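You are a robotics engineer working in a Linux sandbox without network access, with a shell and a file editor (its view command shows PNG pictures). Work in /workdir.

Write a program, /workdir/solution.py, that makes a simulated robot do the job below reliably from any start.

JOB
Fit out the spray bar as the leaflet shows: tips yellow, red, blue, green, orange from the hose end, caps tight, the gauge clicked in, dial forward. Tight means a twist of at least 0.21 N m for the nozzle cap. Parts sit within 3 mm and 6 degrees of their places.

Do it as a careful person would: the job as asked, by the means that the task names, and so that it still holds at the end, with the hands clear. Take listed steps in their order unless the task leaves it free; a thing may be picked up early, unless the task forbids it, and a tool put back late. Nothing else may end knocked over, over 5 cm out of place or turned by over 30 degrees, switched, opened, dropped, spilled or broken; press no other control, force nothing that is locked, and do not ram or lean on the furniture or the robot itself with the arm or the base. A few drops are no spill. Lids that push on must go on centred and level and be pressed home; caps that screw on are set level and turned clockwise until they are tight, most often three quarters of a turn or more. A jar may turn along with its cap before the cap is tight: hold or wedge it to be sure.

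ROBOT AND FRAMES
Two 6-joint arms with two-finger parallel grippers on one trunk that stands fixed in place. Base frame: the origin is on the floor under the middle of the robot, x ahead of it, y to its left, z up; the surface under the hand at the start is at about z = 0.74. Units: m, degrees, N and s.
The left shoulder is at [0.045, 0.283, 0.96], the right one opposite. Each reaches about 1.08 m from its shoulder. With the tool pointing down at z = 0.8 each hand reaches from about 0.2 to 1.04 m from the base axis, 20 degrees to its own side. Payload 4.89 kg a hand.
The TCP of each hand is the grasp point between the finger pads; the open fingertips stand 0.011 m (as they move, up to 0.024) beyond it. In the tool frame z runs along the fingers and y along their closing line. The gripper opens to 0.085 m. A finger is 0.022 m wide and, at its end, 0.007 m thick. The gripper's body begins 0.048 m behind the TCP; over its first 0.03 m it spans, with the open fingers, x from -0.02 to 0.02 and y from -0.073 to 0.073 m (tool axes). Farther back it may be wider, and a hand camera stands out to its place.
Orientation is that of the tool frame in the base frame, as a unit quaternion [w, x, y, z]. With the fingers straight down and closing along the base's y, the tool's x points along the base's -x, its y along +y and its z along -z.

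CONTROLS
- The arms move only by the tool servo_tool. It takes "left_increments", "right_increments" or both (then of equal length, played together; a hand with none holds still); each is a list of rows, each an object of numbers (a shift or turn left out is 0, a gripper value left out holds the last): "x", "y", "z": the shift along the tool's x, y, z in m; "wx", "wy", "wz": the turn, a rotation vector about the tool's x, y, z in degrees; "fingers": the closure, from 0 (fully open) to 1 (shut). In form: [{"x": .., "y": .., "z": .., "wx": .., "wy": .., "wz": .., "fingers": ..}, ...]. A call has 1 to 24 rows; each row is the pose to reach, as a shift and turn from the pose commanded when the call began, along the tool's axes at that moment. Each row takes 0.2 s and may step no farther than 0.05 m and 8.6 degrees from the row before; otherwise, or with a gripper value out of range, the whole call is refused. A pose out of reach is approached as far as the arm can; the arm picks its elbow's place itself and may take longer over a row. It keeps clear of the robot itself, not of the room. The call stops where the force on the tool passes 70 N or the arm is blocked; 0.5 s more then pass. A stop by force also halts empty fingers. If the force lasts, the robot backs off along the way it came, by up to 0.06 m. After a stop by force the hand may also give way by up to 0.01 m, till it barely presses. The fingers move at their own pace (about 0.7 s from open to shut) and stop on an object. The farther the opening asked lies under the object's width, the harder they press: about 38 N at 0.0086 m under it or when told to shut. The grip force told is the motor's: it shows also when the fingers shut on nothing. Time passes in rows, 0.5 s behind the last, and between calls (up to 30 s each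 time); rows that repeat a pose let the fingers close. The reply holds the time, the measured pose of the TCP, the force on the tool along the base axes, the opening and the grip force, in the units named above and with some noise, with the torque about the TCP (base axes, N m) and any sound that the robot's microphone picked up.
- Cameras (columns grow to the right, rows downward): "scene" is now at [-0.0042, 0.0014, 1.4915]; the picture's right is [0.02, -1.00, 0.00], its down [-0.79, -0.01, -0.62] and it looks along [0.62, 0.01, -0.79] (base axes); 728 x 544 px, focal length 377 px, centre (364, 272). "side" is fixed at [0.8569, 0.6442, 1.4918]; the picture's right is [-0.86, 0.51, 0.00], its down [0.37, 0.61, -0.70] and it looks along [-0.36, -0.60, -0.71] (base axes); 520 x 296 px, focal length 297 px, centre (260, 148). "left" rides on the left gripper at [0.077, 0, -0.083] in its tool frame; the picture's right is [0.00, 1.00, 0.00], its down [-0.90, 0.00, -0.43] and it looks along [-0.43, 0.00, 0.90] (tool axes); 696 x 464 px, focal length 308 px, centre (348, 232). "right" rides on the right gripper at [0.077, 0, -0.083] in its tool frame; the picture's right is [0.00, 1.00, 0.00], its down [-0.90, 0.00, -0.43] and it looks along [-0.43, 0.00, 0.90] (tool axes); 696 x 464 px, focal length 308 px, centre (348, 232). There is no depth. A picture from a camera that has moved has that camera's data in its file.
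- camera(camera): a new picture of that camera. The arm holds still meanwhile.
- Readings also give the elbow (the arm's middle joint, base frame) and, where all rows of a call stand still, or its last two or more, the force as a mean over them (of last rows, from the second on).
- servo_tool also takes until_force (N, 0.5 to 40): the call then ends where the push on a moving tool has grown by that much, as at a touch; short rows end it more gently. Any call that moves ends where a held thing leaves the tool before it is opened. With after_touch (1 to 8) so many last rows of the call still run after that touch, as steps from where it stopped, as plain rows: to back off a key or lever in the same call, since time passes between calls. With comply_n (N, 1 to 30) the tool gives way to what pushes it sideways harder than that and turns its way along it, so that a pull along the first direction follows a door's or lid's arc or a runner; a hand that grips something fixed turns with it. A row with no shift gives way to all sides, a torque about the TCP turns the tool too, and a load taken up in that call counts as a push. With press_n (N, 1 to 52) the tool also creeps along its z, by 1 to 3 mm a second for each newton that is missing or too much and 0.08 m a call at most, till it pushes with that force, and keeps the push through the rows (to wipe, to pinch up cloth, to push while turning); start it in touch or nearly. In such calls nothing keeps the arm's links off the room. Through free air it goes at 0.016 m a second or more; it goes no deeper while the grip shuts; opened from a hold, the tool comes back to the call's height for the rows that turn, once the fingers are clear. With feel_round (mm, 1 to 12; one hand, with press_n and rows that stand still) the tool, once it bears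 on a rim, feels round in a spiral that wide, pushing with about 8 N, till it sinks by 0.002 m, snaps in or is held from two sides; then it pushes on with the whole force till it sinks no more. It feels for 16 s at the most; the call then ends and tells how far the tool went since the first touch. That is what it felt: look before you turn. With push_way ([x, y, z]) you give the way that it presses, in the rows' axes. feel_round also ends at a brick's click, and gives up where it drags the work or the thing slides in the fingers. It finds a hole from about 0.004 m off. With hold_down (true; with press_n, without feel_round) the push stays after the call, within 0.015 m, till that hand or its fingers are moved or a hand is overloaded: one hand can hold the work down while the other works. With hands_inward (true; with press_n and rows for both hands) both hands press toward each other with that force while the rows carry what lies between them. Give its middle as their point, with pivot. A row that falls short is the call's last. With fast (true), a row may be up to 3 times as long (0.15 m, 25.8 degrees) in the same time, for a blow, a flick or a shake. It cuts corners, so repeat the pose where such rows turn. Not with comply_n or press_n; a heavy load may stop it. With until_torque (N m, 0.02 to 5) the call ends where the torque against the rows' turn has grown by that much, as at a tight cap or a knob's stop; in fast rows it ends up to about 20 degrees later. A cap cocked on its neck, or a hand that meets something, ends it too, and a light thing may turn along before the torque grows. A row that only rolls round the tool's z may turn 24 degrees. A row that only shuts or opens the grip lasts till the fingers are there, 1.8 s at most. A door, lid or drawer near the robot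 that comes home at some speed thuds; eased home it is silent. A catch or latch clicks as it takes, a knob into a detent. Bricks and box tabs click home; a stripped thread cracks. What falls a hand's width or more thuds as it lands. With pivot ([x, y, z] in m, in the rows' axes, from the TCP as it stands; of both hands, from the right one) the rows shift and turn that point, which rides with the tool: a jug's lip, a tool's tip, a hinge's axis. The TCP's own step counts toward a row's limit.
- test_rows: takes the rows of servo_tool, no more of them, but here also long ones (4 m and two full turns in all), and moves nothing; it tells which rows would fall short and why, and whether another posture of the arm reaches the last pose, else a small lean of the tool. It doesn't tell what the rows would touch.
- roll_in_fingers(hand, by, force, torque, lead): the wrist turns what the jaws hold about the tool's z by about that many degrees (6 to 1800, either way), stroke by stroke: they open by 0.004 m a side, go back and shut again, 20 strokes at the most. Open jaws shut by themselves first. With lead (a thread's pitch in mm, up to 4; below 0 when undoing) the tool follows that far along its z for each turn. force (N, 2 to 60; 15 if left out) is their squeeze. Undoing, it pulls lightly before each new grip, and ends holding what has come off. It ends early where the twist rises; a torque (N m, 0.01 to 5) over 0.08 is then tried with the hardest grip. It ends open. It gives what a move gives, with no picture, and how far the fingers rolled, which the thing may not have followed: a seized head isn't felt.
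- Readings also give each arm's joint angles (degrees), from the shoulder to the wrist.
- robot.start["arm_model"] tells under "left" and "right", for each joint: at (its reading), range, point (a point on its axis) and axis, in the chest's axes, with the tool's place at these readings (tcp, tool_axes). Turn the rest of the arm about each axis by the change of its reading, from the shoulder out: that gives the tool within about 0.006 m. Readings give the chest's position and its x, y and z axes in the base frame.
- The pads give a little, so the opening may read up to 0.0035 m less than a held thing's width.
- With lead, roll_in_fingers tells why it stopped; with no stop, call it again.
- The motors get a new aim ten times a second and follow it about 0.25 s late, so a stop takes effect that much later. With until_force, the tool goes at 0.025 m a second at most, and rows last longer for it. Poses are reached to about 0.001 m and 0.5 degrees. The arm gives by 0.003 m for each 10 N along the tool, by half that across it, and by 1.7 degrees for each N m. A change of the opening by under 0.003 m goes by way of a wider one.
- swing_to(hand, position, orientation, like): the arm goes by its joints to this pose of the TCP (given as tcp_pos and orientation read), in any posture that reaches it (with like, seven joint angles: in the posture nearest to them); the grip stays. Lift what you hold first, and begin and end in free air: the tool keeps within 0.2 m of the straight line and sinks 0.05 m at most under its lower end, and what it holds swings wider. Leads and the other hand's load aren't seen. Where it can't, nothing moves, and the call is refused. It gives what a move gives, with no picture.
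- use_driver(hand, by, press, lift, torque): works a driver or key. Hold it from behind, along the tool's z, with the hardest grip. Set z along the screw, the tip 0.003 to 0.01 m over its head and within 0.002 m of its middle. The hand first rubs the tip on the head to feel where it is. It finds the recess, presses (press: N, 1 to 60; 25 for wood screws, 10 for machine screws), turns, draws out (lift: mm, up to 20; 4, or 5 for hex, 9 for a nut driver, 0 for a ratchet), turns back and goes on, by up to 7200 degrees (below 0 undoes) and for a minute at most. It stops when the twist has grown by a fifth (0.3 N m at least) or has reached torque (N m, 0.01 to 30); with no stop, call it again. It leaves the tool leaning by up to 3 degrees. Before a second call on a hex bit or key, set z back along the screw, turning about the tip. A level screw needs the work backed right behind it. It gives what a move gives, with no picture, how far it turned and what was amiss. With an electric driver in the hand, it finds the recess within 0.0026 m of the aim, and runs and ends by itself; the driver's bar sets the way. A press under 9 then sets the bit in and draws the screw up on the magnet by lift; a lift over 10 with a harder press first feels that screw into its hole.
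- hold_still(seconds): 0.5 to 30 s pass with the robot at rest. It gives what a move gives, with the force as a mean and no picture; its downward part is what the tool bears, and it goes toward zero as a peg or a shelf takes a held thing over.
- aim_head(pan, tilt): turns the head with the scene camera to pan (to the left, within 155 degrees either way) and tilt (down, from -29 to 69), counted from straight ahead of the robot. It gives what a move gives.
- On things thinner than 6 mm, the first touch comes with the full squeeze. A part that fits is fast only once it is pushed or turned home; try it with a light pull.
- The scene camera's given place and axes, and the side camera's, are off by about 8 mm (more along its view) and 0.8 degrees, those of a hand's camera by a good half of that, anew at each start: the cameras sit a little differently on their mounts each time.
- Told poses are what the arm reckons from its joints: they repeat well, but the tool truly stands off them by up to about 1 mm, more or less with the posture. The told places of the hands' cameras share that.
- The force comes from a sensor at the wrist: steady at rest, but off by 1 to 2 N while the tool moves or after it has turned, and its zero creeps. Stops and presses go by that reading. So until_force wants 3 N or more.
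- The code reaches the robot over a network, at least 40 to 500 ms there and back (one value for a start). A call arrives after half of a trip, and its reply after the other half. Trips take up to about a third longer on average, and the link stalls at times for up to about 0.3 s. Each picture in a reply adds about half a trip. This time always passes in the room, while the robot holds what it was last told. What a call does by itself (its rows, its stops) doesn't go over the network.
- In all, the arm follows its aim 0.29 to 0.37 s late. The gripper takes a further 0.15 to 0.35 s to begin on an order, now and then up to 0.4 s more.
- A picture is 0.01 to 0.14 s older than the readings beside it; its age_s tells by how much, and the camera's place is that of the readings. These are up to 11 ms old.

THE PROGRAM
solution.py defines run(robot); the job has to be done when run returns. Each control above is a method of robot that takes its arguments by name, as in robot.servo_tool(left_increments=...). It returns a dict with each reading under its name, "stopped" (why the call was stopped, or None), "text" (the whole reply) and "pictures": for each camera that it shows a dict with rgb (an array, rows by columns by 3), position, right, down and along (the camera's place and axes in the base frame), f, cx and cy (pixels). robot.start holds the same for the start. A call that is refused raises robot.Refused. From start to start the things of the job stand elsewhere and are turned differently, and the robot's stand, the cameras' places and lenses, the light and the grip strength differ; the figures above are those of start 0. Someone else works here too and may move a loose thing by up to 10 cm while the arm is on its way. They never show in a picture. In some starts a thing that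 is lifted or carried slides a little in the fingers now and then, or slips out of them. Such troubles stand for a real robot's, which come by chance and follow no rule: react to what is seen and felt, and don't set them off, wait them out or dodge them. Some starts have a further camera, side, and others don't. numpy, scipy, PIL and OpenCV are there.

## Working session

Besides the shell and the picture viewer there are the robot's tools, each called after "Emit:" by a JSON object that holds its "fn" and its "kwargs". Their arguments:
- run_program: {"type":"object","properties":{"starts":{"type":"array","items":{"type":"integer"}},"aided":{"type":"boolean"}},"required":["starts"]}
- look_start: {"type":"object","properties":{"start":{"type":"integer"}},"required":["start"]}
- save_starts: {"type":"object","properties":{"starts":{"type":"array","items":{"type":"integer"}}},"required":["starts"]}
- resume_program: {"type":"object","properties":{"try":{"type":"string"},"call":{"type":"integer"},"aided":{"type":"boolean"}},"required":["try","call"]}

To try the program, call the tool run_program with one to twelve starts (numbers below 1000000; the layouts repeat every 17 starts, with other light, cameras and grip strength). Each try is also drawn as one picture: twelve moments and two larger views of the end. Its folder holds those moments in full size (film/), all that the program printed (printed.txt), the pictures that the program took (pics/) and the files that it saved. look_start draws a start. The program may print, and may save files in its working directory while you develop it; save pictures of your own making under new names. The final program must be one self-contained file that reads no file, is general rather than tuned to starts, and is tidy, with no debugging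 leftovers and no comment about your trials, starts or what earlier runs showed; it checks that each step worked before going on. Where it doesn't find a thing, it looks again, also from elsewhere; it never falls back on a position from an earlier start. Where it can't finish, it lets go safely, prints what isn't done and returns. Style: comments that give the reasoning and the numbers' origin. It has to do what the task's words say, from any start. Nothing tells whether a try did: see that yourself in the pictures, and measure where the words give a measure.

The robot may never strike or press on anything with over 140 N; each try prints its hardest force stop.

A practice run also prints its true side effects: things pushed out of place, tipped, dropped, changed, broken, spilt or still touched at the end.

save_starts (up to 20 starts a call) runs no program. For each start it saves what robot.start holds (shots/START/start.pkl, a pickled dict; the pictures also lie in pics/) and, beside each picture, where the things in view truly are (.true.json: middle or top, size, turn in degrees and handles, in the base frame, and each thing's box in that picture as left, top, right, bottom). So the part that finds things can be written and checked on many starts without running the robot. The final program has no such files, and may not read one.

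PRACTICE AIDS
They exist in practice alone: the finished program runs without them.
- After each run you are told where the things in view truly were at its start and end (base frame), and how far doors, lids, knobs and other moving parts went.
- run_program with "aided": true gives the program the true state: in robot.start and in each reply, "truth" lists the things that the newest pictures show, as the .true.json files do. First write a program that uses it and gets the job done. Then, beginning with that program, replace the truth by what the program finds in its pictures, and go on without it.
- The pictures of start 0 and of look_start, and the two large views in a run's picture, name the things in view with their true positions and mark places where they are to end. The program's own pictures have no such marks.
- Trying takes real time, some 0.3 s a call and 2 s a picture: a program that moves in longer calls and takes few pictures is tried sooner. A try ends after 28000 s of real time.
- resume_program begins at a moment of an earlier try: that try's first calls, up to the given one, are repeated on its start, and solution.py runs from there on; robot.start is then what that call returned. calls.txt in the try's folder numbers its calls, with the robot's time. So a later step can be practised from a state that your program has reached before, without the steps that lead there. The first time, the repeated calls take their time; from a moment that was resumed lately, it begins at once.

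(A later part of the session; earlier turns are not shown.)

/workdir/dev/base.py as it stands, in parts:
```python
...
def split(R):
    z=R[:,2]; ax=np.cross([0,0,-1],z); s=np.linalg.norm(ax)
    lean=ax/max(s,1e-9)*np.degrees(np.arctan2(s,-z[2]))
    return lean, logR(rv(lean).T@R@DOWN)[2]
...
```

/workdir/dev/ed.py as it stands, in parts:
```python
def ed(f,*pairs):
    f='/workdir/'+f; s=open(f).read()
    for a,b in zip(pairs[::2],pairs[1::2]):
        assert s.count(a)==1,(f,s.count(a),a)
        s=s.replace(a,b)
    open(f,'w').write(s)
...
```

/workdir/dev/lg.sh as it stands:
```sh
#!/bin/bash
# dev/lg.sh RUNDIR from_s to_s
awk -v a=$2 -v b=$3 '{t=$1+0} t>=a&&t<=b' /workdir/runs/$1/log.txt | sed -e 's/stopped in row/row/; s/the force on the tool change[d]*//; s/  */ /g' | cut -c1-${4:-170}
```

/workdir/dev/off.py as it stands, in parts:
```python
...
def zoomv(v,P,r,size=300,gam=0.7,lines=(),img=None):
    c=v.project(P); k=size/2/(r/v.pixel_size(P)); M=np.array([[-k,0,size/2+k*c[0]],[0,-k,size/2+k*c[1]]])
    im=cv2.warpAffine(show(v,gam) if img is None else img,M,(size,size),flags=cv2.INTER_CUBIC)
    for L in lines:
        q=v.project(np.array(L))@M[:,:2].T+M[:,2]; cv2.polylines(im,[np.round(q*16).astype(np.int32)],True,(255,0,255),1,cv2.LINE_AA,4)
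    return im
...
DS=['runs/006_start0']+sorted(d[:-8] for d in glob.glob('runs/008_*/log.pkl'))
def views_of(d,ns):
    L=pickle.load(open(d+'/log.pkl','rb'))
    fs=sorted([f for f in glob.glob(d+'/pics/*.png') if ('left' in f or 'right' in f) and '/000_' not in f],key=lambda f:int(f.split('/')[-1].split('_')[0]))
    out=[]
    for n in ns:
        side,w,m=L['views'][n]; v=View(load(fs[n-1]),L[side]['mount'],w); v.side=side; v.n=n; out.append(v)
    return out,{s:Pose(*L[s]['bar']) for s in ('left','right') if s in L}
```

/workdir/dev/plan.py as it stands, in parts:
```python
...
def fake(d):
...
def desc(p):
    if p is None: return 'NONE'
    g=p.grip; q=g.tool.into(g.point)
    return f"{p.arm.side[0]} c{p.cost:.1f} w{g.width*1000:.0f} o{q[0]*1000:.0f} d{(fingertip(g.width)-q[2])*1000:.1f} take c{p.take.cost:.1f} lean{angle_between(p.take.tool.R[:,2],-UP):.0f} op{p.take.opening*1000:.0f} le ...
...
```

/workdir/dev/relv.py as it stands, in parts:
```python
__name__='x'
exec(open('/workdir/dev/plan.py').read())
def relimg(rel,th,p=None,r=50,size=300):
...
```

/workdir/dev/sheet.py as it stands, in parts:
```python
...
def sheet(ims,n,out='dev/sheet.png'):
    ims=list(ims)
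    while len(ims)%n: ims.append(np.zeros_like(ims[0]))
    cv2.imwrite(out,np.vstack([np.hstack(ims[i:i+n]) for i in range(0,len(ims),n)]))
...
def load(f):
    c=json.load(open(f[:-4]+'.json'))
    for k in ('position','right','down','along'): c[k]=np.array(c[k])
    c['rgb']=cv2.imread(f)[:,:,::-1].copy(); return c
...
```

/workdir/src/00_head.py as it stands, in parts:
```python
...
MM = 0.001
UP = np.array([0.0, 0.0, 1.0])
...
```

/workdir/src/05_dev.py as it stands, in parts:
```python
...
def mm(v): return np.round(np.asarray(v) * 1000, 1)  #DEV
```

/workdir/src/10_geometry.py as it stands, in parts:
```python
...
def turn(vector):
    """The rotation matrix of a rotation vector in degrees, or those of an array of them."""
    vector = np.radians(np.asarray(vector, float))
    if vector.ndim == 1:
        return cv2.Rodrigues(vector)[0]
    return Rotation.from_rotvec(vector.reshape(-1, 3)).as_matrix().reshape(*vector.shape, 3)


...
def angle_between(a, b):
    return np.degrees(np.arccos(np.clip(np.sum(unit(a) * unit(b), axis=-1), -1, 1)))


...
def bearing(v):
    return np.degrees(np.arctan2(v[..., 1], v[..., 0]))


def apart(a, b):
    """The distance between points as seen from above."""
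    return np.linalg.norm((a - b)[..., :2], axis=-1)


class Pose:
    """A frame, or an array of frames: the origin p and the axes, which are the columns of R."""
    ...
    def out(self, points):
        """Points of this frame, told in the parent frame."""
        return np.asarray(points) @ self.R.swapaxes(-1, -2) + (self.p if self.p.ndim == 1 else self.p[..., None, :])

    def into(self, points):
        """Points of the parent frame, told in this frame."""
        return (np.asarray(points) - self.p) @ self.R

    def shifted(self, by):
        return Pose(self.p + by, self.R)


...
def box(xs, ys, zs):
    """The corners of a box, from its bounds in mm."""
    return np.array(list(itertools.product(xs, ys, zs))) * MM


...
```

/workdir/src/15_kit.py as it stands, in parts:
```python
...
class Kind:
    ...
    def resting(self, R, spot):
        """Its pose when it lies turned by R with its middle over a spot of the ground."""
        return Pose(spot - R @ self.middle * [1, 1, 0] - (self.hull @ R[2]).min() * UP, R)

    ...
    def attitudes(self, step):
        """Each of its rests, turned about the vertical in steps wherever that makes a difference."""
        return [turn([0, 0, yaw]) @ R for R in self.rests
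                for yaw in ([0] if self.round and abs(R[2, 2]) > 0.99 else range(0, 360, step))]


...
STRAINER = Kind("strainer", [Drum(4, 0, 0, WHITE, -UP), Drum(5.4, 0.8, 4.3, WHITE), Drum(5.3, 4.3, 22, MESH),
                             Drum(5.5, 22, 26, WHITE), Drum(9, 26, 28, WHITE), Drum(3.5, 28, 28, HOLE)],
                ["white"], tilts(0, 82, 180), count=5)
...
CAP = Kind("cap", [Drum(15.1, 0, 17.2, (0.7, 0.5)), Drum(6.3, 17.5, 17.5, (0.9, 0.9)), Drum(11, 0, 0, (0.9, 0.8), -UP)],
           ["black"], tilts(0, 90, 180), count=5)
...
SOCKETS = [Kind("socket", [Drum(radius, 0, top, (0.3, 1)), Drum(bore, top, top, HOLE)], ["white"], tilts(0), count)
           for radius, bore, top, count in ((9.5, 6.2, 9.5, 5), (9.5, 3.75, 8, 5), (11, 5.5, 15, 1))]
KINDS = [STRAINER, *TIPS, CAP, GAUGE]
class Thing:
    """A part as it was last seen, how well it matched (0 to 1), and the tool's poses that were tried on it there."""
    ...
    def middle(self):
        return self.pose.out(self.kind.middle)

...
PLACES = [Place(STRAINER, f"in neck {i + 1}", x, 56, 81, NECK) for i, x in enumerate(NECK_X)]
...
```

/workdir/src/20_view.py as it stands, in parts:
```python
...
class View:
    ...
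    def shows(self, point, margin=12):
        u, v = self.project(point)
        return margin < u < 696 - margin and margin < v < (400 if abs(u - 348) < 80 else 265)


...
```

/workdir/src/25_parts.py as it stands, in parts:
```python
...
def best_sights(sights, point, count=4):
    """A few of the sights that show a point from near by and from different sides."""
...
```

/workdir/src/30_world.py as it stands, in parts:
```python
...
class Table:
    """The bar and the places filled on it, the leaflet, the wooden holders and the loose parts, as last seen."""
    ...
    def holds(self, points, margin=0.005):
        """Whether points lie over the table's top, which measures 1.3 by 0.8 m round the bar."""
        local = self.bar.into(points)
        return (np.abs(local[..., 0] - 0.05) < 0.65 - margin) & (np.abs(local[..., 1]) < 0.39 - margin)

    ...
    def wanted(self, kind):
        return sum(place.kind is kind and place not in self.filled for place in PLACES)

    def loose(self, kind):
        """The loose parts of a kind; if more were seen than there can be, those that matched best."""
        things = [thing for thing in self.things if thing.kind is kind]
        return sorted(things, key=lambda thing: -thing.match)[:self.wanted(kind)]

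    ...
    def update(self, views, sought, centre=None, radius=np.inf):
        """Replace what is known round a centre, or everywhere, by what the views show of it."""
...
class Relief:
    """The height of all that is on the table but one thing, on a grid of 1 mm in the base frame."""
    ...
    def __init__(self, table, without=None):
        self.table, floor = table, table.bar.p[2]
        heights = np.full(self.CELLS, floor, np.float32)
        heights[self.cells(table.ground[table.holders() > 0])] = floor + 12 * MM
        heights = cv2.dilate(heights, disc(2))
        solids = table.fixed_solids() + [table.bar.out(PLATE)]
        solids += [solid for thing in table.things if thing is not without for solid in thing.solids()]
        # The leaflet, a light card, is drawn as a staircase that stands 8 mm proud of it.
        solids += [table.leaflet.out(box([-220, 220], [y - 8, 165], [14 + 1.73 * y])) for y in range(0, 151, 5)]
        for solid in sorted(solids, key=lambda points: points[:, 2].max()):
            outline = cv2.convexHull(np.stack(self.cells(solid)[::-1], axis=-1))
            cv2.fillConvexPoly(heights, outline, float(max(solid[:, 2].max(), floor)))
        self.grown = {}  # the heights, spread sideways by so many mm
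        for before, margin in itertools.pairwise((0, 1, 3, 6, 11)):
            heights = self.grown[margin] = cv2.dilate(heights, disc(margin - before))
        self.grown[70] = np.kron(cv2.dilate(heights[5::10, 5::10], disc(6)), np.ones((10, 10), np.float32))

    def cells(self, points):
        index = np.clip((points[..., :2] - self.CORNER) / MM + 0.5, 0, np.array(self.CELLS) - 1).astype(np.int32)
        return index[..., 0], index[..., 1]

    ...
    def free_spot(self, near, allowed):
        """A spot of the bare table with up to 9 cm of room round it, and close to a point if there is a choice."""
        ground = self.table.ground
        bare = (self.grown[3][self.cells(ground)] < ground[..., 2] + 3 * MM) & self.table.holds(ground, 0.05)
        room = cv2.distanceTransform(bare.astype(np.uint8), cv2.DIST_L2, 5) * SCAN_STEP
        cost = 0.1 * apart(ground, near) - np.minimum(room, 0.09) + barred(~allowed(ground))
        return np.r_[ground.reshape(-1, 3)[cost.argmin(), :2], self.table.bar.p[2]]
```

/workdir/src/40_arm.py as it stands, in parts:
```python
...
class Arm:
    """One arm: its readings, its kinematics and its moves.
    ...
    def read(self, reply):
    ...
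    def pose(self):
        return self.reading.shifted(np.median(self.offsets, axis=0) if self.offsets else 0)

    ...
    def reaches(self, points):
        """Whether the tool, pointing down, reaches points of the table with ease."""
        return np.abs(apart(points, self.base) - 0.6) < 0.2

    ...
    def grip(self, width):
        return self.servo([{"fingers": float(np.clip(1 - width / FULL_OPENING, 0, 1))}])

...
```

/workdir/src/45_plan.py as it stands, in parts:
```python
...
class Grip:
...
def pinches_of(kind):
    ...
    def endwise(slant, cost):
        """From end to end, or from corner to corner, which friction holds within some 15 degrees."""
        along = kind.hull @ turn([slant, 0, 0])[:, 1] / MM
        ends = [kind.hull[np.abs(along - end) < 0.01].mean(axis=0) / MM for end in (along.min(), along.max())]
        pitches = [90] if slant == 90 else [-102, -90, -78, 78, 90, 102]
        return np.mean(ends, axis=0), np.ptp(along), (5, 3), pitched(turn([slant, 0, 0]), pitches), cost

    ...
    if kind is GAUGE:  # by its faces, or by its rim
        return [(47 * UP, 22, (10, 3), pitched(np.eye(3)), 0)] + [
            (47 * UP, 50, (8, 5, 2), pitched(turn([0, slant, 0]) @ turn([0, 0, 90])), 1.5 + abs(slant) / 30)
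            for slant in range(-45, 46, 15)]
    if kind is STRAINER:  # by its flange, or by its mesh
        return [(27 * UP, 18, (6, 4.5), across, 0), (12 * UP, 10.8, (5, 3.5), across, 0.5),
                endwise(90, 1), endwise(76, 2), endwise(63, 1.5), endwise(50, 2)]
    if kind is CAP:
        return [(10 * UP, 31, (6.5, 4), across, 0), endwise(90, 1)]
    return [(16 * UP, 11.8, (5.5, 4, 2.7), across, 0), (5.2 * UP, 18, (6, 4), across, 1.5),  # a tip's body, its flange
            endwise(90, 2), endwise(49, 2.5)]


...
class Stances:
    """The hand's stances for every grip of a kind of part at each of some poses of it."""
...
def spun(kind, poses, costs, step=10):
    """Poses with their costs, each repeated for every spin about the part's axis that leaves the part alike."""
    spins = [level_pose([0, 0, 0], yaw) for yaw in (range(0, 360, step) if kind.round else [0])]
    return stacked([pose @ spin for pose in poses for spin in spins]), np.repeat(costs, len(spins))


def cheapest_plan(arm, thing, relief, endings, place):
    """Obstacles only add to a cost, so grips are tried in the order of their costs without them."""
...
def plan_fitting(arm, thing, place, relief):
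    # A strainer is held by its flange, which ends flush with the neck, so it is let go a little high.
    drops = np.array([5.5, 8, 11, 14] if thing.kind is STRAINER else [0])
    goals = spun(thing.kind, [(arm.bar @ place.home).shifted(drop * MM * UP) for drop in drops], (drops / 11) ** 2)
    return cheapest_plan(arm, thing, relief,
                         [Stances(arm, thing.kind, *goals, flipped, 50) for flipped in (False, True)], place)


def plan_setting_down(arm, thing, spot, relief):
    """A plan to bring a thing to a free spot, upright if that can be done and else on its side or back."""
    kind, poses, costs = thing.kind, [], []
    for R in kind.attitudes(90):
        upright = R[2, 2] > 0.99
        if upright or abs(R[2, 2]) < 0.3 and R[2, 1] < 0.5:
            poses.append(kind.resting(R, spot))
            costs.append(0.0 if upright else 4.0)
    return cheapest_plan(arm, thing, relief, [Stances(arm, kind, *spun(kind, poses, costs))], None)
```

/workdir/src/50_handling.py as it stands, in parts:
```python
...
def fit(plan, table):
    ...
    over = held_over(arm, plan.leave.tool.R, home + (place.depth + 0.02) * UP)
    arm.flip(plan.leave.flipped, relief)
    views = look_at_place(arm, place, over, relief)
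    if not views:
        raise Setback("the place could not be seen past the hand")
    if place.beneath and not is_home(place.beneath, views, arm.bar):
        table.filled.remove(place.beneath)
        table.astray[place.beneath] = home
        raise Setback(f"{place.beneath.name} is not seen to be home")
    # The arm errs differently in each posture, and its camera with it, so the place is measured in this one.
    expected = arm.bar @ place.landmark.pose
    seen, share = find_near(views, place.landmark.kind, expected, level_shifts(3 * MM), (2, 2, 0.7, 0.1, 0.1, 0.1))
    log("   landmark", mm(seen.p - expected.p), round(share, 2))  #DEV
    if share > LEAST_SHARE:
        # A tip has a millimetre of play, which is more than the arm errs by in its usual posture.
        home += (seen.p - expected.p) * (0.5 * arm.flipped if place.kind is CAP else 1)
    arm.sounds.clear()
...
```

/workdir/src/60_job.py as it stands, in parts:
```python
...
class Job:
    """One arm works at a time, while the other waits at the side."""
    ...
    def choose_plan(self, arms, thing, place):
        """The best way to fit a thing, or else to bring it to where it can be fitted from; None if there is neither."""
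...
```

```bash
cd /workdir && cat dev/off.py dev/vs.py; cat dev/replay.py; cat dev/plan.py
```

```text
import sys; sys.path.insert(0,'/workdir/dev'); sys.path.insert(0,'/workdir')
import glob,pickle,json
from sheet import load,sheet
exec('\n'.join(open(f).read() for f in sorted(glob.glob('/workdir/src/*.py'))))
np.set_printoptions(suppress=True,linewidth=200)
def show(v,gam=0.7): return (255*np.clip(v.rgb[:,:,::-1],0,1)**gam).astype(np.uint8).copy()
def zoomv(v,P,r,size=300,gam=0.7,lines=(),img=None):
    c=v.project(P); k=size/2/(r/v.pixel_size(P)); M=np.array([[-k,0,size/2+k*c[0]],[0,-k,size/2+k*c[1]]])
    im=cv2.warpAffine(show(v,gam) if img is None else img,M,(size,size),flags=cv2.INTER_CUBIC)
    for L in lines:
        q=v.project(np.array(L))@M[:,:2].T+M[:,2]; cv2.polylines(im,[np.round(q*16).astype(np.int32)],True,(255,0,255),1,cv2.LINE_AA,4)
    return im
def dataset(d):
    log=pickle.load(open(d+'/log.pkl','rb')); sv=[];cl=[];ca=[]
    for side in ('left','right'):
        vs=[View(load(f),log[side]['mount'],width=0.0852) for f in sorted(glob.glob(f'{d}/pics/*{side}.png'))[1:]]
        for v in vs: v.side=side
        ca+=vs[:6]; sv+=vs[6:14]; cl+=vs[14:]
    return log,Pose(*log['left']['bar']),ca,sv,cl
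DS=['runs/006_start0']+sorted(d[:-8] for d in glob.glob('runs/008_*/log.pkl'))
def views_of(d,ns):
    L=pickle.load(open(d+'/log.pkl','rb'))
    fs=sorted([f for f in glob.glob(d+'/pics/*.png') if ('left' in f or 'right' in f) and '/000_' not in f],key=lambda f:int(f.split('/')[-1].split('_')[0]))
    out=[]
    for n in ns:
        side,w,m=L['views'][n]; v=View(load(fs[n-1]),L[side]['mount'],w); v.side=side; v.n=n; out.append(v)
    return out,{s:Pose(*L[s]['bar']) for s in ('left','right') if s in L}
# dev/vs.py RUNDIR view numbers... : crops round the fingers (or whole with -w)
import sys
exec(open('/workdir/dev/off.py').read())
a=sys.argv[1:]; whole='-w' in a; a=[x for x in a if x!='-w']; ims=[]
for x in a:
    if 'start' in x: d='/workdir/runs/'+x; continue
    v=views_of(d,[int(x)])[0][0]; im=show(v)
    im=cv2.resize(im,(480,320)) if whole else cv2.resize(im[110:370,198:498],None,fx=1.25,fy=1.25,interpolation=cv2.INTER_CUBIC)
    cv2.putText(im,d.split('start')[1]+':'+x,(3,15),0,.5,(0,255,255),1); ims.append(im)
n=3 if whole else 4
while len(ims)%n and len(ims)>n: ims.append(0*ims[0])
cv2.imwrite('/workdir/dev/sheet.png',np.vstack([np.hstack(ims[i:i+n]) for i in range(0,len(ims),n)]))
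# replays the table's updates of runs and prints weak or surplus things: dev/replay.py RUNDIR...
import sys,re
from multiprocessing import Pool
exec(open('/workdir/dev/off.py').read())
cv2.setNumThreads(1)
def log(*a): pass
def one(d):
    out=[d]; place=PLACES[0]; T=None; last=0; seen=set()
    for l in open(d+'/log.txt'):
        m=re.match(r'\d+s v(\d+) +(.*)',l); n=int(m[1]); s=m[2]; upd=False
        if s.startswith('=='): place=[p for p in PLACES if p.name==s[3:]][0]; last=n
        elif s.startswith('survey'):
            vs,bars=views_of(d,range(last+1,n+1)); T=T or Table(bars[vs[-1].side]); T.reckon_from(bars[vs[-1].side]); T.update(vs,place.kind if last else None); upd=True
        elif s.startswith('inspect'):
            m=re.match(r'inspect (\S+) \[(.*?)\] at \[(.*?)\]',s); P=(np.array(m[3].split(),float)-np.array(m[2].split(),float))/1000
            vs,bars=views_of(d,range(n-3,n+1)); T.reckon_from(bars[vs[0].side])
            c=[t for t in T.things if t.kind is place.kind and apart(t.middle,P)<.004]
            if float(m[1])<.1 and c: T.things.remove(c[0])
            T.update(vs,place.kind,P,float(m[1])); upd=True; at=np.array(m[3].split(),float)/1000
            if not [t for t in T.loose(place.kind) if apart(t.middle,at)<.002]: out.append(f'  v{n} NOT FOUND {place.kind.name} {mm(at)}')
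        elif s.startswith('gripped'): T.things=[t for t in T.things if not(t.kind is place.kind and apart(t.middle,at)<.004)]
        elif s.startswith('home? '+place.name) and place not in T.filled: T.filled.append(place)
        if upd:
            for t in T.things:
                if t.kind not in SOCKETS and (t.match<.62 or t not in T.loose(t.kind)) and id(t) not in seen:
                    seen.add(id(t)); KEEP.append(t); out.append(f'  v{n} {t.kind.name} {t.match:.2f} {np.round(mm(T.bar.into(t.middle)))} {"loose" if t in T.loose(t.kind) else ""}')
            lack=[k.name for k in KINDS if len(T.loose(k))<sum(p.kind is k and p not in T.filled for p in PLACES)]
            if lack: out.append(f'  v{n} lacks {lack}')
    return out
KEEP=[]
with Pool(2) as p:
    for o in p.imap(one,sys.argv[1:]): print(' |'.join(o),flush=True)
exec(open('/workdir/dev/off.py').read())
import os,time
def fake(d):
    class R: start=pickle.load(open('shots/0/start.pkl','rb'))
    lg=pickle.load(open(d+'/log.pkl','rb'))
    arms=[Arm(R,s) for s in ('left','right')]
    for a in arms: a.bar=Pose(*lg['left']['bar'])
    f='/tmp/tab_'+d.split('/')[1]+'.pkl'
    T=Table(arms[0].bar)
    if not os.path.exists(f):
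        lg,bar,ca,sv,cl=dataset(d); T.update(ca+sv,None)
        pickle.dump(((T.leaflet.p,T.leaflet.R),T.wood,[((KINDS+SOCKETS).index(t.kind),t.pose.p,t.pose.R,t.match) for t in T.things]),open(f,'wb'))
    l,T.wood,th=pickle.load(open(f,'rb')); T.leaflet=Pose(*l); T.things=[Thing((KINDS+SOCKETS)[k],Pose(p,R_),m) for k,p,R_,m in th]
    return arms,T
def desc(p):
    if p is None: return 'NONE'
    g=p.grip; q=g.tool.into(g.point)
    return f"{p.arm.side[0]} c{p.cost:.1f} w{g.width*1000:.0f} o{q[0]*1000:.0f} d{(fingertip(g.width)-q[2])*1000:.1f} take c{p.take.cost:.1f} lean{angle_between(p.take.tool.R[:,2],-UP):.0f} op{p.take.opening*1000:.0f} leave c{p.leave.cost:.1f} lean{angle_between(p.leave.tool.R[:,2],-UP):.0f}{' FLIP'*p.leave.flipped} z{p.leave.part.p[2]:.3f} T{angle_between(p.leave.part.R[:,2],UP):.0f}"
if __name__=='__main__':
  for d in [DS[int(i)] for i in sys.argv[1:]] or DS:
    arms,T=fake(d); print(d); t0=time.time()
    for place in PLACES:
        th=min(T.loose(place.kind),key=lambda t:T.bar.into(t.middle)[0]); t1=time.time()
        rel=Relief(T,th); ps=[plan_fitting(a,th,place,rel) for a in arms]; ps=[p for p in ps if p]
        p=min(ps,key=lambda p:p.cost) if ps else None
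        if p is None or p.cost>1.3: print('  ',place.name,np.round(T.bar.into(th.middle)*1000),f'T{angle_between(th.pose.R[:,2],UP):.0f}',desc(p),f'{time.time()-t1:.1f}s')
        if p is None or p.cost>8:
            spot=rel.free_spot(T.bar.out(place.home.p),lambda g:arms[0].reaches(g)&arms[1].reaches(g))
            for a in arms: print('       down',np.round(T.bar.into(spot)*1000),desc(plan_setting_down(a,th,spot,rel)),f'{time.time()-t1:.1f}s')
        T.things.remove(th); T.filled.append(place)
    print('  ',round(time.time()-t0,1))
```

```bash
cd /workdir && dev/lg.sh 027_start41 1085 1135; grep -n "111[3-9]\." runs/027_start41/calls.txt | cut -c1-400
```

```text
1090s v191 inspect 0.08 [ 0. 0.2 -0. ] at [736.8 62.9 750.7] tilt 0 0.88
1090s v191 plan left c0.0 w12 o0 d5.5 take c0.0 lean0 op28 leave c0.0 lean0
1097s v192 pregrasp [ 0. -0.1 -0. ] 0.8
1103s v192 gripped 12.0 [-0.3 -0. -0.2] [ 0.2 -0.1 0.4]
1109s v194 home? the strainer in neck 3 0.77 [ 0.8 -0.1 -1. ] 0
1109s v194 landmark [-0.3 -0.7 -0.6] 0.64
1111s v195 held [ 0.5 -0. 0. ] [-0. 0.1 0. ] 0.54 12.0
1112s v195 DROP blue tip [664.5 4.8 861.8] [ 1. -0.3 122.1]
1117s v195 . row 1 (left hand): the force on the tool passed i None [0.6647 0.0032 0.8652] [0.3 0.7 2.7] 0.0
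1117s v195 SETBACK the blue tip has slipped out of the fingers
1118s v195 . row 2 (left hand): the held thing left the tool; None [0.6653 0.0032 0.8761] [-0.1 0.3 -0.8] 0.0
1119s v195 == the blue tip on neck 3
1131s v199 home? the blue tip on neck 3 0.82 [-0. -0.8 -1.1] 0
1131s v199 == the green tip on neck 4
609:609 1113.4 s servo_tool
610:610 1114.8 s servo_tool
611:611 1115.8 s servo_tool
612:612 1117.1 s servo_tool
613:613 1118.2 s servo_tool
614:614 1119.3 s servo_tool
```

```bash
cd /workdir && for s in 39 40 41 42 43 44 45 46; do echo "## $s"; grep -h "DROP" runs/027_start$s/log.txt | sed 's/  */ /g' | cut -c1-110; done
```

```text
## 39
468s v95 DROP yellow tip [664.6 185.6 862.8] [-129.4 0.5 122.6]
632s v124 DROP green tip [572.4 -66.4 890.4] [121.7 -92.8 149.4]
850s v153 DROP cap [677.7 273.2 865.4] [-217. 13.8 125.3]
960s v172 DROP cap [675.4 103.7 907.4] [-47.5 11. 167.3]
1025s v183 DROP cap [672.5 142.5 901.4] [-86.3 8.2 161.3]
1093s v193 DROP cap [678.9 164.5 914.8] [-108.3 14.7 174.7]
1177s v202 DROP cap [ 684.6 -119.5 879.9] [175.1 19.3 138.9]
## 40
153s v33 DROP strainer [569.3 326.7 890. ] [-171.9 -44.8 150.2]
553s v84 DROP strainer [614.2 88.9 870.9] [ 66. 0. 131.]
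1373s v222 DROP yellow tip [617.5 283.9 904.5] [-129. 3.3 164.6]
1444s v234 DROP red tip [613.9 219.1 862.8] [-64.2 -0.3 122.9]
1601s v248 DROP blue tip [532.8 240.4 863.9] [-85.3 -81.9 123.5]
## 41
294s v64 DROP strainer [665.6 5.7 886.1] [ 0. 0.8 146.4]
456s v84 DROP strainer [ 680. -102.3 911.9] [108.1 14.9 172. ]
1112s v195 DROP blue tip [664.5 4.8 861.8] [ 1. -0.3 122.1]
1186s v207 DROP green tip [661.6 -60.2 862.3] [ 66. -3.4 122.4]
## 42
497s v103 DROP red tip [722.5 164.9 904.6] [-109.3 7.8 164.8]
910s v165 DROP cap [715.4 120.1 873.5] [-64.5 0.7 133.7]
1028s v185 DROP cap [714.9 -9.8 913.4] [ 65. 0.4 173.2]
1140s v205 DROP gauge [ 680.5 -149.2 912.2] [204.3 -34.3 172. ]
## 43
811s v133 DROP orange tip [709.2 -28.9 906.1] [ 83.7 -6.1 165.8]
1132s v169 DROP cap [719. 142.5 900.4] [-87.4 3.6 161.7]
1688s v277 DROP gauge [ 798.8 -171.9 905.1] [226.7 83.5 164.8]
## 44
428s v68 DROP strainer [ 664.8 -354.1 912.3] [109.5 -1. 171.9]
992s v159 DROP cap [ 665.8 -179.1 889.9] [-65.4 -0.1 149.4]
1176s v190 DROP cap [ 670. -352.7 902.6] [108.2 4.2 162.1]
## 45
141s v35 DROP strainer [664.7 308.3 897.3] [-153.1 0.5 158.1]
292s v56 DROP strainer [632.9 225.3 899. ] [-68.8 -31.1 158.2]
387s v65 DROP strainer [606.6 264.1 880.3] [-107.7 -57.3 139.5]
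473s v77 DROP strainer [664.6 220.3 868.7] [-65.1 0.5 129.6]
936s v134 DROP strainer [494.9 217.6 853.5] [ -62.1 -169.2 114.4]
1334s v178 DROP blue tip [676. 144.1 893.3] [ 11.2 12. 154.2]
1451s v200 DROP green tip [662.7 91.1 862.6] [ 64.1 -1.3 123.5]
1512s v209 DROP orange tip [510.8 45.3 871.7] [ 110.1 -153.1 132.6]
1627s v228 DROP cap [720. 348.4 891.8] [-193.2 55.7 152.7]
1860s v267 DROP cap [662.5 -58.3 886.5] [214.9 -2.6 145.8]
2307s v351 DROP gauge [700.3 -49.2 912.7] [205.9 35.2 171.9]
## 46
314s v63 DROP strainer [665.6 -44.5 911.2] [ 0.5 0.5 171.2]
396s v74 DROP strainer [652.3 -90.1 899.6] [ 45.9 -12.4 159.9]
854s v159 DROP yellow tip [665.3 86.1 878.9] [-130.3 0.8 139.2]
981s v179 DROP blue tip [659.7 -29. 903.8] [-15.2 -4.9 164.1]
```

```bash
cd /workdir && cat > dev/stuck.py <<'P'
# rebuilds the table from the last survey of a run: dev/stuck.py
exec(open('/workdir/dev/plan.py').read().split("if __name__")[0])
import re
def log(*a): pass
def state(d, nsurv=-1, fresh=False):
    class R: start=pickle.load(open('shots/0/start.pkl','rb'))
    arms=[Arm(R,s) for s in ('left','right')]
    filled=[];sv=[];last=0;place=PLACES[0]
    for l in open(d+'/log.txt'):
        m=re.match(r'\d+s v(\d+) +(.*)',l); n=int(m[1]); s=m[2]
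        if s.startswith('=='): place=[p for p in PLACES if p.name==s[3:]][0]; last=n
        elif s.startswith('survey'): sv.append((last,n,place,list(filled),s))
        elif s.startswith('home? '+place.name):
            ok=float(s[len('home? '+place.name):].split()[0])>.45
            if ok and place not in filled: filled.append(place)
        elif s.startswith('SETBACK') and 'not seen to be home' in s: filled=[p for p in filled if p.name not in s]
    a,b,place,filled,s=sv[nsurv]
    vs,bars=views_of(d,range(a+1,b+1)); T=Table(bars[vs[-1].side]); T.filled=[p for p in filled if p is not place]
    for x in arms: x.bar=T.bar
    f=f'/tmp/st_{d.split("/")[1]}_{nsurv}.pkl'
    if fresh or not os.path.exists(f):
        T.update(vs,place.kind)
        pickle.dump(((T.leaflet.p,T.leaflet.R),T.wood,[((KINDS+SOCKETS).index(t.kind),t.pose.p,t.pose.R,t.match) for t in T.things]),open(f,'wb'))
    l,T.wood,th=pickle.load(open(f,'rb')); T.leaflet=Pose(*l); T.things=[Thing((KINDS+SOCKETS)[k],Pose(p,R_),m) for k,p,R_,m in th]
    return arms,T,place,vs
if __name__=='__main__':
  for x in sys.argv[1:]:
    d='runs/'+x; arms,T,place,vs=state(d); print(d,place.name,'views',vs[0].n,vs[-1].n,'bar',T.bar.p,'leaflet',np.round(T.bar.into(T.leaflet.p),3))
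    for th in T.loose(place.kind):
        rel=Relief(T,th); spot=rel.free_spot(th.middle,lambda g:arms[0].reaches(g)&arms[1].reaches(g))
        print('  ',np.round(th.middle,3),np.round(mm(T.bar.into(th.middle))),'leaf',np.round(mm(T.leaflet.into(th.middle))),f'T{angle_between(th.pose.R[:,2],UP):.0f} m{th.match:.2f}')
        for a in arms: print('      ',desc(plan_fitting(a,th,place,rel)),'|',desc(plan_setting_down(a,th,spot,rel)))
P
time python3 dev/stuck.py 027_start39 027_start40 027_start41 027_start42 027_start43 027_start45 027_start46
```

```text
runs/027_start39 the cap on neck 5 views 393 408 bar [0.6645 0.0562 0.7402] leaflet [0.112 0.153 0.   ]
   [0.838 0.267 0.749] [-211.  175.    9.] leaf [-323.  -20.    9.] T180 m0.89
       NONE | NONE
       NONE | NONE
   [ 0.8   -0.037  0.749] [ 94. 135.   9.] leaf [-16. -20.   9.] T180 m0.88
       NONE | NONE
       NONE | NONE
   [0.812 0.044 0.749] [ 12. 148.   9.] leaf [-98. -18.   9.] T180 m0.88
       NONE | NONE
       NONE | NONE
runs/027_start40 the strainer in neck 5 views 201 216 bar [0.6142 0.1549 0.7398] leaflet [0.094 0.163 0.   ]
   [0.757 0.23  0.747] [-75. 142.   7.] leaf [-170.  -12.    7.] T82 m0.79
       NONE | NONE
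       NONE | NONE
   [0.594 0.358 0.747] [-204.  -21.    7.] leaf [-307. -168.    7.] T82 m0.73
       NONE | NONE
       NONE | NONE
runs/027_start41 the strainer in neck 5 views 152 167 bar [0.665  0.0058 0.7399] leaflet [0.07  0.183 0.   ]
   [ 0.453 -0.051  0.754] [  57. -212.   14.] leaf [  42. -393.   14.] T180 m0.87
       NONE | NONE
       NONE | NONE
runs/027_start42 the gauge in the coupler views 250 265 bar [0.7147 0.0556 0.7398] leaflet [0.095 0.181 0.   ]
   [ 0.645 -0.014  0.756] [ 69. -69.  16.] leaf [ -34. -249.   16.] T88 m0.72
       NONE | NONE
       NONE | NONE
runs/027_start43 the cap on neck 5 views 252 267 bar [0.7153 0.0549 0.7403] leaflet [0.007 0.19  0.   ]
runs/027_start45 the cap on neck 5 views 330 345 bar [0.6643 0.1566 0.7408] leaflet [0.072 0.215 0.   ]
   [ 0.641 -0.144  0.75 ] [300. -25.   9.] leaf [ 226. -242.    9.] T180 m0.86
       NONE | NONE
       NONE | NONE
runs/027_start46 the strainer in neck 5 views 137 152 bar [ 0.6646 -0.0442  0.7397] leaflet [0.034 0.195 0.   ]
   [ 0.424 -0.064  0.754] [  20. -240.   14.] leaf [  16. -435.   14.] T180 m0.87
       NONE | NONE
       NONE | NONE
real	4m9.769s
user	4m3.178s
sys	0m2.297s
```

```bash
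cd /workdir && cat > /tmp/a.py <<'P'
exec(open('/workdir/dev/stuck.py').read().split("if __name__=='__main__':\n  for x")[0])
ims=[]
for x,P in (('39',[.81,.04,.749]),('39',[.838,.267,.749]),('40',[.757,.23,.747]),('40',[.594,.358,.747]),('41',[.453,-.051,.754]),('42',[.645,-.014,.756]),('43',[.72,.152,.796]),('45',[.641,-.144,.75]),('46',[.424,-.064,.754])):
    arms,T,place,vs=state('runs/027_start'+x); P=np.array(P)
    v=best_sights([(v,v.open) for v in vs if v.shows(P,60)],P,1)[0][0]
    im=zoomv(v,P,.11,330); cv2.putText(im,x,(3,15),0,.5,(0,255,255),1); ims.append(im)
sheet(ims,3)
P
python3 /tmp/a.py
```

```text
(no output)
```

View /workdir/dev/sheet.png

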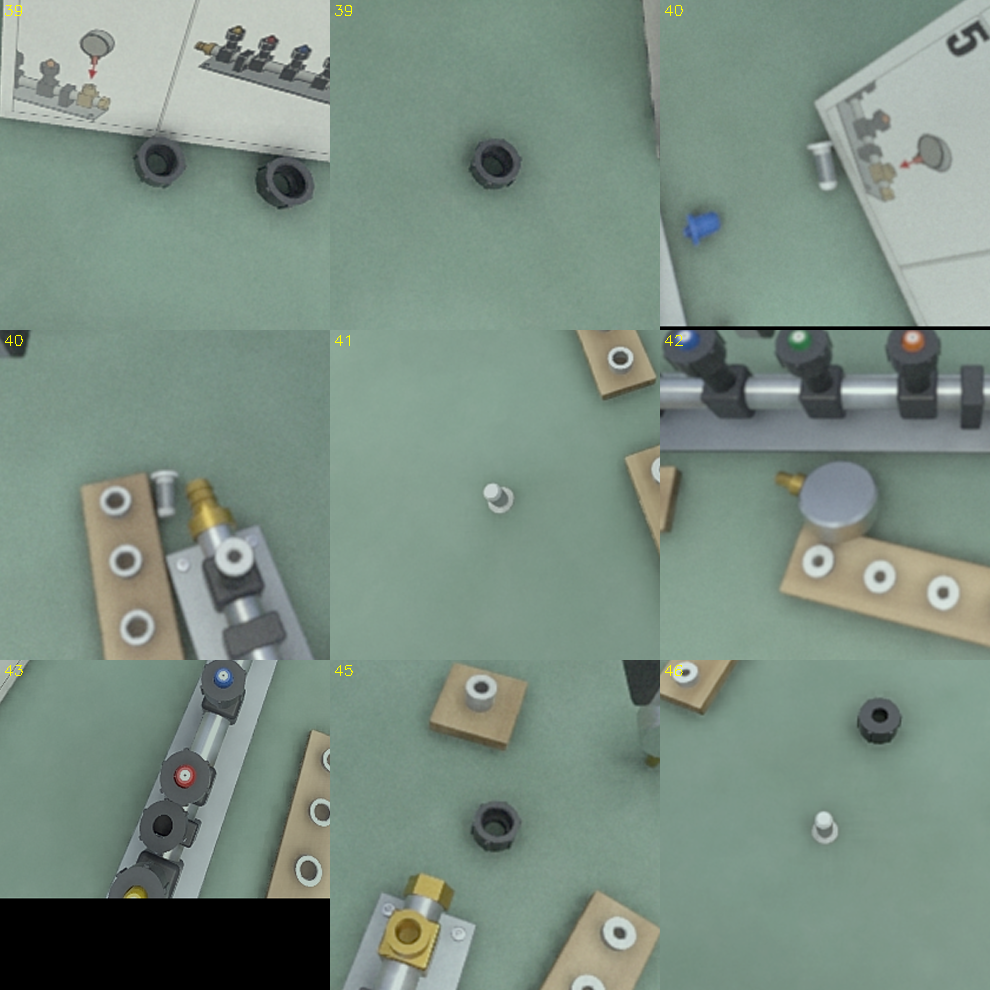

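```bash
cd /workdir && cat > /tmp/e.py <<'P'
exec(open('/workdir/dev/ed.py').read())
ed('src/45_plan.py','''    """A plan to bring a thing to a free spot, upright if that can be done and else on its side or back."""
    kind, poses, costs = thing.kind, [], []
    for R in kind.attitudes(90):
        upright = R[2, 2] > 0.99
        if upright or abs(R[2, 2]) < 0.3 and R[2, 1] < 0.5:
            poses.append(kind.resting(R, spot))
            costs.append(0.0 if upright else 4.0)
    return cheapest_plan(arm, thing, relief, [Stances(arm, kind, *spun(kind, poses, costs))], None)''',
'''    """A plan to bring a thing to a free spot: upright if that can be done, else on its side or back, else anyhow."""
    kind, ends = thing.kind, []
    for R in kind.attitudes(90):
        pose = kind.resting(R, spot)
        if R[2, 2] > 0.99:
            ends.append((pose, 0.0))
        elif abs(R[2, 2]) < 0.3 and R[2, 1] < 0.5:  # slanting fingers may meet the table a few mm before the part does
            ends += [(pose.shifted(gap * MM * UP), 4 + gap / 2) for gap in (0, 2, 4)]
        elif apart(spot, thing.middle) > 0.03:
            ends.append((pose, 14.0))
    return cheapest_plan(arm, thing, relief, [Stances(arm, kind, *spun(kind, *zip(*ends)))], None)''',
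'''        return [(10 * UP, 31, (6.5, 4), across, 0), endwise(90, 1)]''',
'''        return [(10 * UP, 31, (6.5, 4), across, 0), (6 * UP, 31, (5,), across, 1.5), endwise(90, 1)]''')
ed('src/30_world.py','''        # The leaflet, a light card, is drawn as a staircase that stands 8 mm proud of it.
        solids += [table.leaflet.out(box([-220, 220], [y - 8, 165], [14 + 1.73 * y])) for y in range(0, 151, 5)]''',
'''        # The leaflet, a light card, is drawn as a staircase that stands up to 8 mm proud of it.
        solids += [table.leaflet.out(box([-220, 220], [y - min(2 + y / 3, 8), 165], [14 + 1.73 * y]))
                   for y in range(0, 151, 5)]''')
P
cat dev/ed.py; python3 /tmp/e.py; (python3 dev/stuck.py 027_start39 027_start40 > /tmp/o1 & python3 dev/stuck.py 027_start41 027_start42 027_start45 027_start46 >/tmp/o2; wait); cat /tmp/o1 /tmp/o2
```

```text
def ed(f,*pairs):
    f='/workdir/'+f; s=open(f).read()
    for a,b in zip(pairs[::2],pairs[1::2]):
        assert s.count(a)==1,(f,s.count(a),a)
        s=s.replace(a,b)
    open(f,'w').write(s)
def between(f,a,b,new):
    f='/workdir/'+f; s=open(f).read(); i=s.index(a); j=s.index(b,i) if b else len(s)
    open(f,'w').write(s[:i]+new+s[j:])
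runs/027_start39 the cap on neck 5 views 393 408 bar [0.6645 0.0562 0.7402] leaflet [0.112 0.153 0.   ]
   [0.838 0.267 0.749] [-211.  175.    9.] leaf [-323.  -20.    9.] T180 m0.89
       NONE | l c16.7 w31 o0 d5.0 take c1.0 lean36 op40 leave c6.3 lean54 z0.755 T90
       NONE | r c17.7 w31 o0 d5.0 take c1.8 lean36 op40 leave c6.4 lean54 z0.755 T90
   [ 0.8   -0.037  0.749] [ 94. 135.   9.] leaf [-16. -20.   9.] T180 m0.88
       NONE | l c23.2 w31 o-4 d4.0 take c0.4 lean6 op40 leave c14.0 lean6 z0.758 T180
       NONE | r c23.2 w31 o-4 d4.0 take c0.4 lean6 op40 leave c14.0 lean6 z0.758 T180
   [0.812 0.044 0.749] [ 12. 148.   9.] leaf [-98. -18.   9.] T180 m0.88
       NONE | l c23.2 w31 o-4 d4.0 take c0.4 lean6 op40 leave c14.0 lean6 z0.758 T180
       NONE | r c23.2 w31 o-4 d4.0 take c0.4 lean6 op40 leave c14.0 lean6 z0.758 T180
runs/027_start40 the strainer in neck 5 views 201 216 bar [0.6142 0.1549 0.7398] leaflet [0.094 0.163 0.   ]
   [0.757 0.23  0.747] [-75. 142.   7.] leaf [-170.  -12.    7.] T82 m0.79
       NONE | l c17.2 w30 o-4 d3.0 take c2.3 lean6 op40 leave c4.2 lean5 z0.745 T82
       NONE | NONE
   [0.594 0.358 0.747] [-204.  -21.    7.] leaf [-307. -168.    7.] T82 m0.73
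       NONE | NONE
       NONE | NONE
runs/027_start41 the strainer in neck 5 views 152 167 bar [0.665  0.0058 0.7399] leaflet [0.07  0.183 0.   ]
   [ 0.453 -0.051  0.754] [  57. -212.   14.] leaf [  42. -393.   14.] T180 m0.87
       NONE | l c18.0 w11 o-4 d3.5 take c1.4 lean42 op28 leave c7.4 lean56 z0.747 T82
       NONE | r c18.0 w11 o-4 d3.5 take c1.4 lean42 op28 leave c7.4 lean56 z0.747 T82
runs/027_start42 the gauge in the coupler views 250 265 bar [0.7147 0.0556 0.7398] leaflet [0.095 0.181 0.   ]
   [ 0.645 -0.014  0.756] [ 69. -69.  16.] leaf [ -34. -249.   16.] T88 m0.72
       NONE | l c26.1 w50 o-0 d5.0 take c0.6 lean6 op67 leave c14.0 lean6 z0.751 T90
       NONE | r c26.0 w50 o-0 d5.0 take c0.6 lean6 op67 leave c14.0 lean6 z0.751 T90
runs/027_start45 the cap on neck 5 views 330 345 bar [0.6643 0.1566 0.7408] leaflet [0.072 0.215 0.   ]
   [ 0.641 -0.144  0.75 ] [300. -25.   9.] leaf [ 226. -242.    9.] T180 m0.86
       NONE | l c16.9 w31 o0 d5.0 take c1.0 lean36 op40 leave c6.4 lean54 z0.756 T90
       NONE | r c16.8 w31 o0 d5.0 take c1.0 lean36 op40 leave c6.3 lean54 z0.756 T90
runs/027_start46 the strainer in neck 5 views 137 152 bar [ 0.6646 -0.0442  0.7397] leaflet [0.034 0.195 0.   ]
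   [ 0.424 -0.064  0.754] [  20. -240.   14.] leaf [  16. -435.   14.] T180 m0.87
       NONE | l c18.0 w11 o-4 d3.5 take c1.4 lean42 op28 leave c7.4 lean56 z0.747 T82
       NONE | r c18.0 w11 o-4 d3.5 take c1.4 lean42 op28 leave c7.4 lean56 z0.747 T82
```

```bash
cd /workdir && cat > dev/chain.py <<'P'
# plans chains for parts in every rest at a free spot (open) or at random spots: dev/chain.py open|rand seed n
exec(open('/workdir/dev/plan.py').read().split("if __name__")[0])
def log(*a): pass
cv2.setNumThreads(1)
def chain(arms,T,th,place):
    J=Job.__new__(Job); J.arms=arms; J.table=T; out=[]
    T.filled=PLACES[:PLACES.index(place)]
    keep=T.things; T.things=[t for t in keep if t.kind in SOCKETS or t.kind is not place.kind and T.wanted(t.kind)]
    for i in range(4):
        T.things.append(th)
        between=(th.middle+T.bar.out(place.home.p))/2
        p=J.choose_plan(sorted(arms,key=lambda a:apart(a.base,between)),th,place); T.things.remove(th)
        if not p: out.append('NONE'); break
        if p.place: out.append(f'fit{"F"*p.leave.flipped} w{p.grip.width*1000:.0f} c{p.cost:.0f}'); break
        out.append(f'w{p.grip.width*1000:.0f}>T{angle_between(p.leave.part.R[:,2],UP):.0f} c{p.cost:.0f}'); th=Thing(th.kind,th.kind.resting(p.leave.part.R,np.r_[p.leave.part.out(th.kind.middle)[:2],T.bar.p[2]]))
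    else: out.append('LOOP')
    T.things=keep; return out
rng=np.random.default_rng(int(sys.argv[2]))
if sys.argv[1]=='open':
    arms,T=fake(DS[int(sys.argv[2])]); spot=Relief(T).free_spot(T.bar.p,lambda g:arms[0].reaches(g)&arms[1].reaches(g))
    for place in [PLACES[int(i)] for i in sys.argv[3:]]:
        k=place.kind
        for R in k.attitudes(90):
            print(k.name,f'T{angle_between(R[:,2],UP):.0f} y{R[2,1]:.0f} b{bearing(R[:,2]):.0f}',chain(arms,T,Thing(k,k.resting(R,spot)),place),flush=True)
else:
    for n in range(int(sys.argv[3])):
        di=int(rng.integers(len(DS))); arms,T=fake(DS[di]); place=PLACES[int(rng.choice([0,2,4,5,7,9,10,12,15]))]; k=place.kind
        old=T.loose(k)[int(rng.integers(len(T.loose(k))))]; rel=Relief(T,old)
        R=turn([0,0,rng.uniform(0,360)])@k.rests[0 if k is CAP else int(rng.integers(len(k.rests)-(k is STRAINER)))]
        while 1:
            pose=k.resting(R,np.r_[old.middle[:2]+rng.uniform(-.1,.1,2),T.bar.p[2]]); pts=pose.out(k.hull)
            near=(rel.grown[11][rel.cells(pts)]>T.bar.p[2]+.002).any()
            if (rel.grown[1][rel.cells(pts)]<T.bar.p[2]+.002).all() and near and T.holds(pose.p,.02): break
        th=Thing(k,pose)
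        print(di,k.name,f'T{angle_between(R[:,2],UP):.0f} y{R[2,1]:.0f} b{bearing(R[:,2]):.0f}',np.round(mm(T.bar.into(th.middle))),chain(arms,T,th,place),flush=True)
P
(timeout 570 python3 dev/chain.py open 1 2 7 12 > /tmp/o1 & timeout 570 python3 dev/chain.py open 1 15 >/tmp/o2; wait); cat /tmp/o1 /tmp/o2
```

```text
strainer T0 y0 b0 ['fit w18 c0']
strainer T82 y0 b0 ['fitF w18 c3']
strainer T82 y0 b90 ['fitF w18 c3']
strainer T82 y0 b180 ['fitF w18 c3']
strainer T82 y0 b-90 ['fitF w18 c3']
strainer T180 y0 b0 ['w11>T82 c18', 'fitF w18 c3']
blue tip T0 y0 b0 ['fit w12 c0']
blue tip T31 y0 b0 ['fit w12 c0']
blue tip T31 y0 b90 ['fit w12 c0']
blue tip T31 y0 b180 ['fit w12 c0']
blue tip T31 y0 b-90 ['fit w12 c0']
blue tip T102 y0 b0 ['fitF w12 c5']
blue tip T102 y0 b90 ['fitF w12 c5']
blue tip T102 y0 b180 ['fitF w12 c5']
blue tip T102 y0 b-90 ['fitF w12 c5']
blue tip T180 y0 b0 ['w18>T102 c16', 'fitF w12 c5']
cap T0 y0 b0 ['fit w31 c0']
cap T90 y0 b0 ['fitF w31 c4']
cap T90 y0 b90 ['fitF w31 c4']
cap T90 y0 b180 ['fitF w31 c4']
cap T90 y0 b-90 ['fitF w31 c4']
cap T180 y0 b0 ['w31>T90 c17', 'fitF w31 c4']
gauge T0 y0 b0 ['fit w22 c0']
gauge T0 y0 b0 ['fit w22 c0']
gauge T0 y0 b0 ['fit w22 c0']
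gauge T0 y0 b0 ['fit w22 c0']
gauge T90 y-1 b90 ['fitF w50 c4']
gauge T90 y-1 b180 ['fitF w50 c4']
gauge T90 y-1 b-90 ['fitF w50 c4']
gauge T90 y-1 b-0 ['fitF w50 c5']
gauge T90 y1 b-90 ['fit w50 c5']
gauge T90 y1 b-0 ['fit w50 c6']
gauge T90 y1 b90 ['fit w50 c5']
gauge T90 y1 b180 ['fit w50 c9']
gauge T64 y0 b0 ['fit w22 c2']
gauge T64 y0 b90 ['fit w22 c2']
gauge T64 y0 b180 ['fit w22 c2']
gauge T64 y0 b-90 ['fit w22 c2']
gauge T64 y0 b180 ['fit w22 c2']
gauge T64 y0 b-90 ['fit w22 c2']
gauge T64 y0 b-0 ['fit w22 c2']
gauge T64 y0 b90 ['fit w22 c2']
```

```bash
cd /workdir && (timeout 570 python3 dev/chain.py rand 1 70 > /tmp/o1 & timeout 570 python3 dev/chain.py rand 2 70 >/tmp/o2; wait); cat /tmp/o1 /tmp/o2 | wc -l; grep -h "NONE\|LOOP" /tmp/o1 /tmp/o2; echo; grep -h ">" /tmp/o1 /tmp/o2 | grep -v "NONE\|LOOP" | head -30
```

```text
131
6 orange tip T102 y0 b-168 [177. 160.   8.] ['NONE']

1 blue tip T180 y0 b109 [ 121. -215.   11.] ['w18>T102 c17', 'fitF w12 c5']
6 blue tip T180 y0 b-176 [303. 160.  11.] ['w18>T102 c17', 'fitF w12 c5']
5 orange tip T180 y0 b103 [341. -17.  11.] ['w18>T102 c17', 'fitF w12 c5']
5 gauge T90 y1 b151 [102.  78.  11.] ['w50>T90 c24', 'fit w50 c6']
7 strainer T82 y0 b19 [242. 154.   7.] ['w30>T82 c15', 'fitF w18 c4']
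9 orange tip T102 y0 b-49 [ 257. -174.    8.] ['w23>T102 c15', 'fitF w12 c5']
8 yellow tip T180 y0 b144 [ -14. -212.   11.] ['w18>T102 c17', 'fitF w12 c5']
5 yellow tip T180 y0 b164 [371.  55.  11.] ['w18>T102 c17', 'fitF w12 c5']
9 strainer T82 y0 b-124 [ 68. -64.   7.] ['w31>T82 c14', 'fitF w18 c3']
6 strainer T82 y0 b125 [-154.   80.    7.] ['w31>T82 c14', 'fitF w18 c3']
8 yellow tip T180 y0 b-90 [  87. -270.   11.] ['w18>T102 c17', 'fitF w12 c5']
10 blue tip T180 y0 b59 [ 280. -150.   11.] ['w18>T102 c17', 'fitF w12 c5']
4 blue tip T102 y0 b58 [386. -31.   8.] ['w23>T102 c18', 'fitF w12 c5']
6 yellow tip T180 y0 b163 [ 148. -144.   11.] ['w18>T102 c17', 'fitF w12 c5']
8 orange tip T102 y0 b-23 [ 100. -136.    8.] ['w18>T102 c15', 'fitF w12 c5']
0 yellow tip T102 y0 b161 [106.  54.   8.] ['w18>T102 c14', 'fitF w12 c5']
8 blue tip T180 y0 b97 [127. -46.  11.] ['w18>T102 c17', 'fitF w12 c5']
3 strainer T82 y0 b65 [  86. -145.    7.] ['w31>T82 c14', 'fitF w18 c3']
10 blue tip T180 y0 b-100 [377. -35.  11.] ['w18>T102 c17', 'fitF w12 c5']
6 strainer T82 y0 b-80 [ 34. 124.   7.] ['w11>T82 c13', 'fitF w18 c4']
0 yellow tip T180 y0 b-122 [208. -76.  11.] ['w18>T102 c17', 'fitF w12 c5']
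3 blue tip T180 y0 b79 [120. 116.  11.] ['w18>T102 c17', 'fitF w12 c5']
2 strainer T82 y0 b-165 [-203.  -66.    7.] ['w11>T82 c13', 'fitF w18 c3']
1 strainer T82 y0 b139 [-126.   67.    7.] ['w28>T82 c15', 'fitF w18 c3']
4 strainer T82 y0 b129 [-169.   35.    7.] ['w30>T82 c17', 'fitF w18 c3']
7 strainer T82 y0 b108 [-6. 50.  7.] ['w28>T82 c14', 'fitF w18 c3']
5 yellow tip T180 y0 b-5 [346.  48.  11.] ['w18>T102 c17', 'fitF w12 c5']
0 yellow tip T180 y0 b111 [147. -72.  11.] ['w18>T102 c19', 'fitF w12 c5']
4 yellow tip T180 y0 b150 [261. -64.  11.] ['w18>T102 c17', 'fitF w12 c5']
0 orange tip T180 y0 b-149 [392. -12.  11.] ['w18>T102 c17', 'fitF w12 c5']
```

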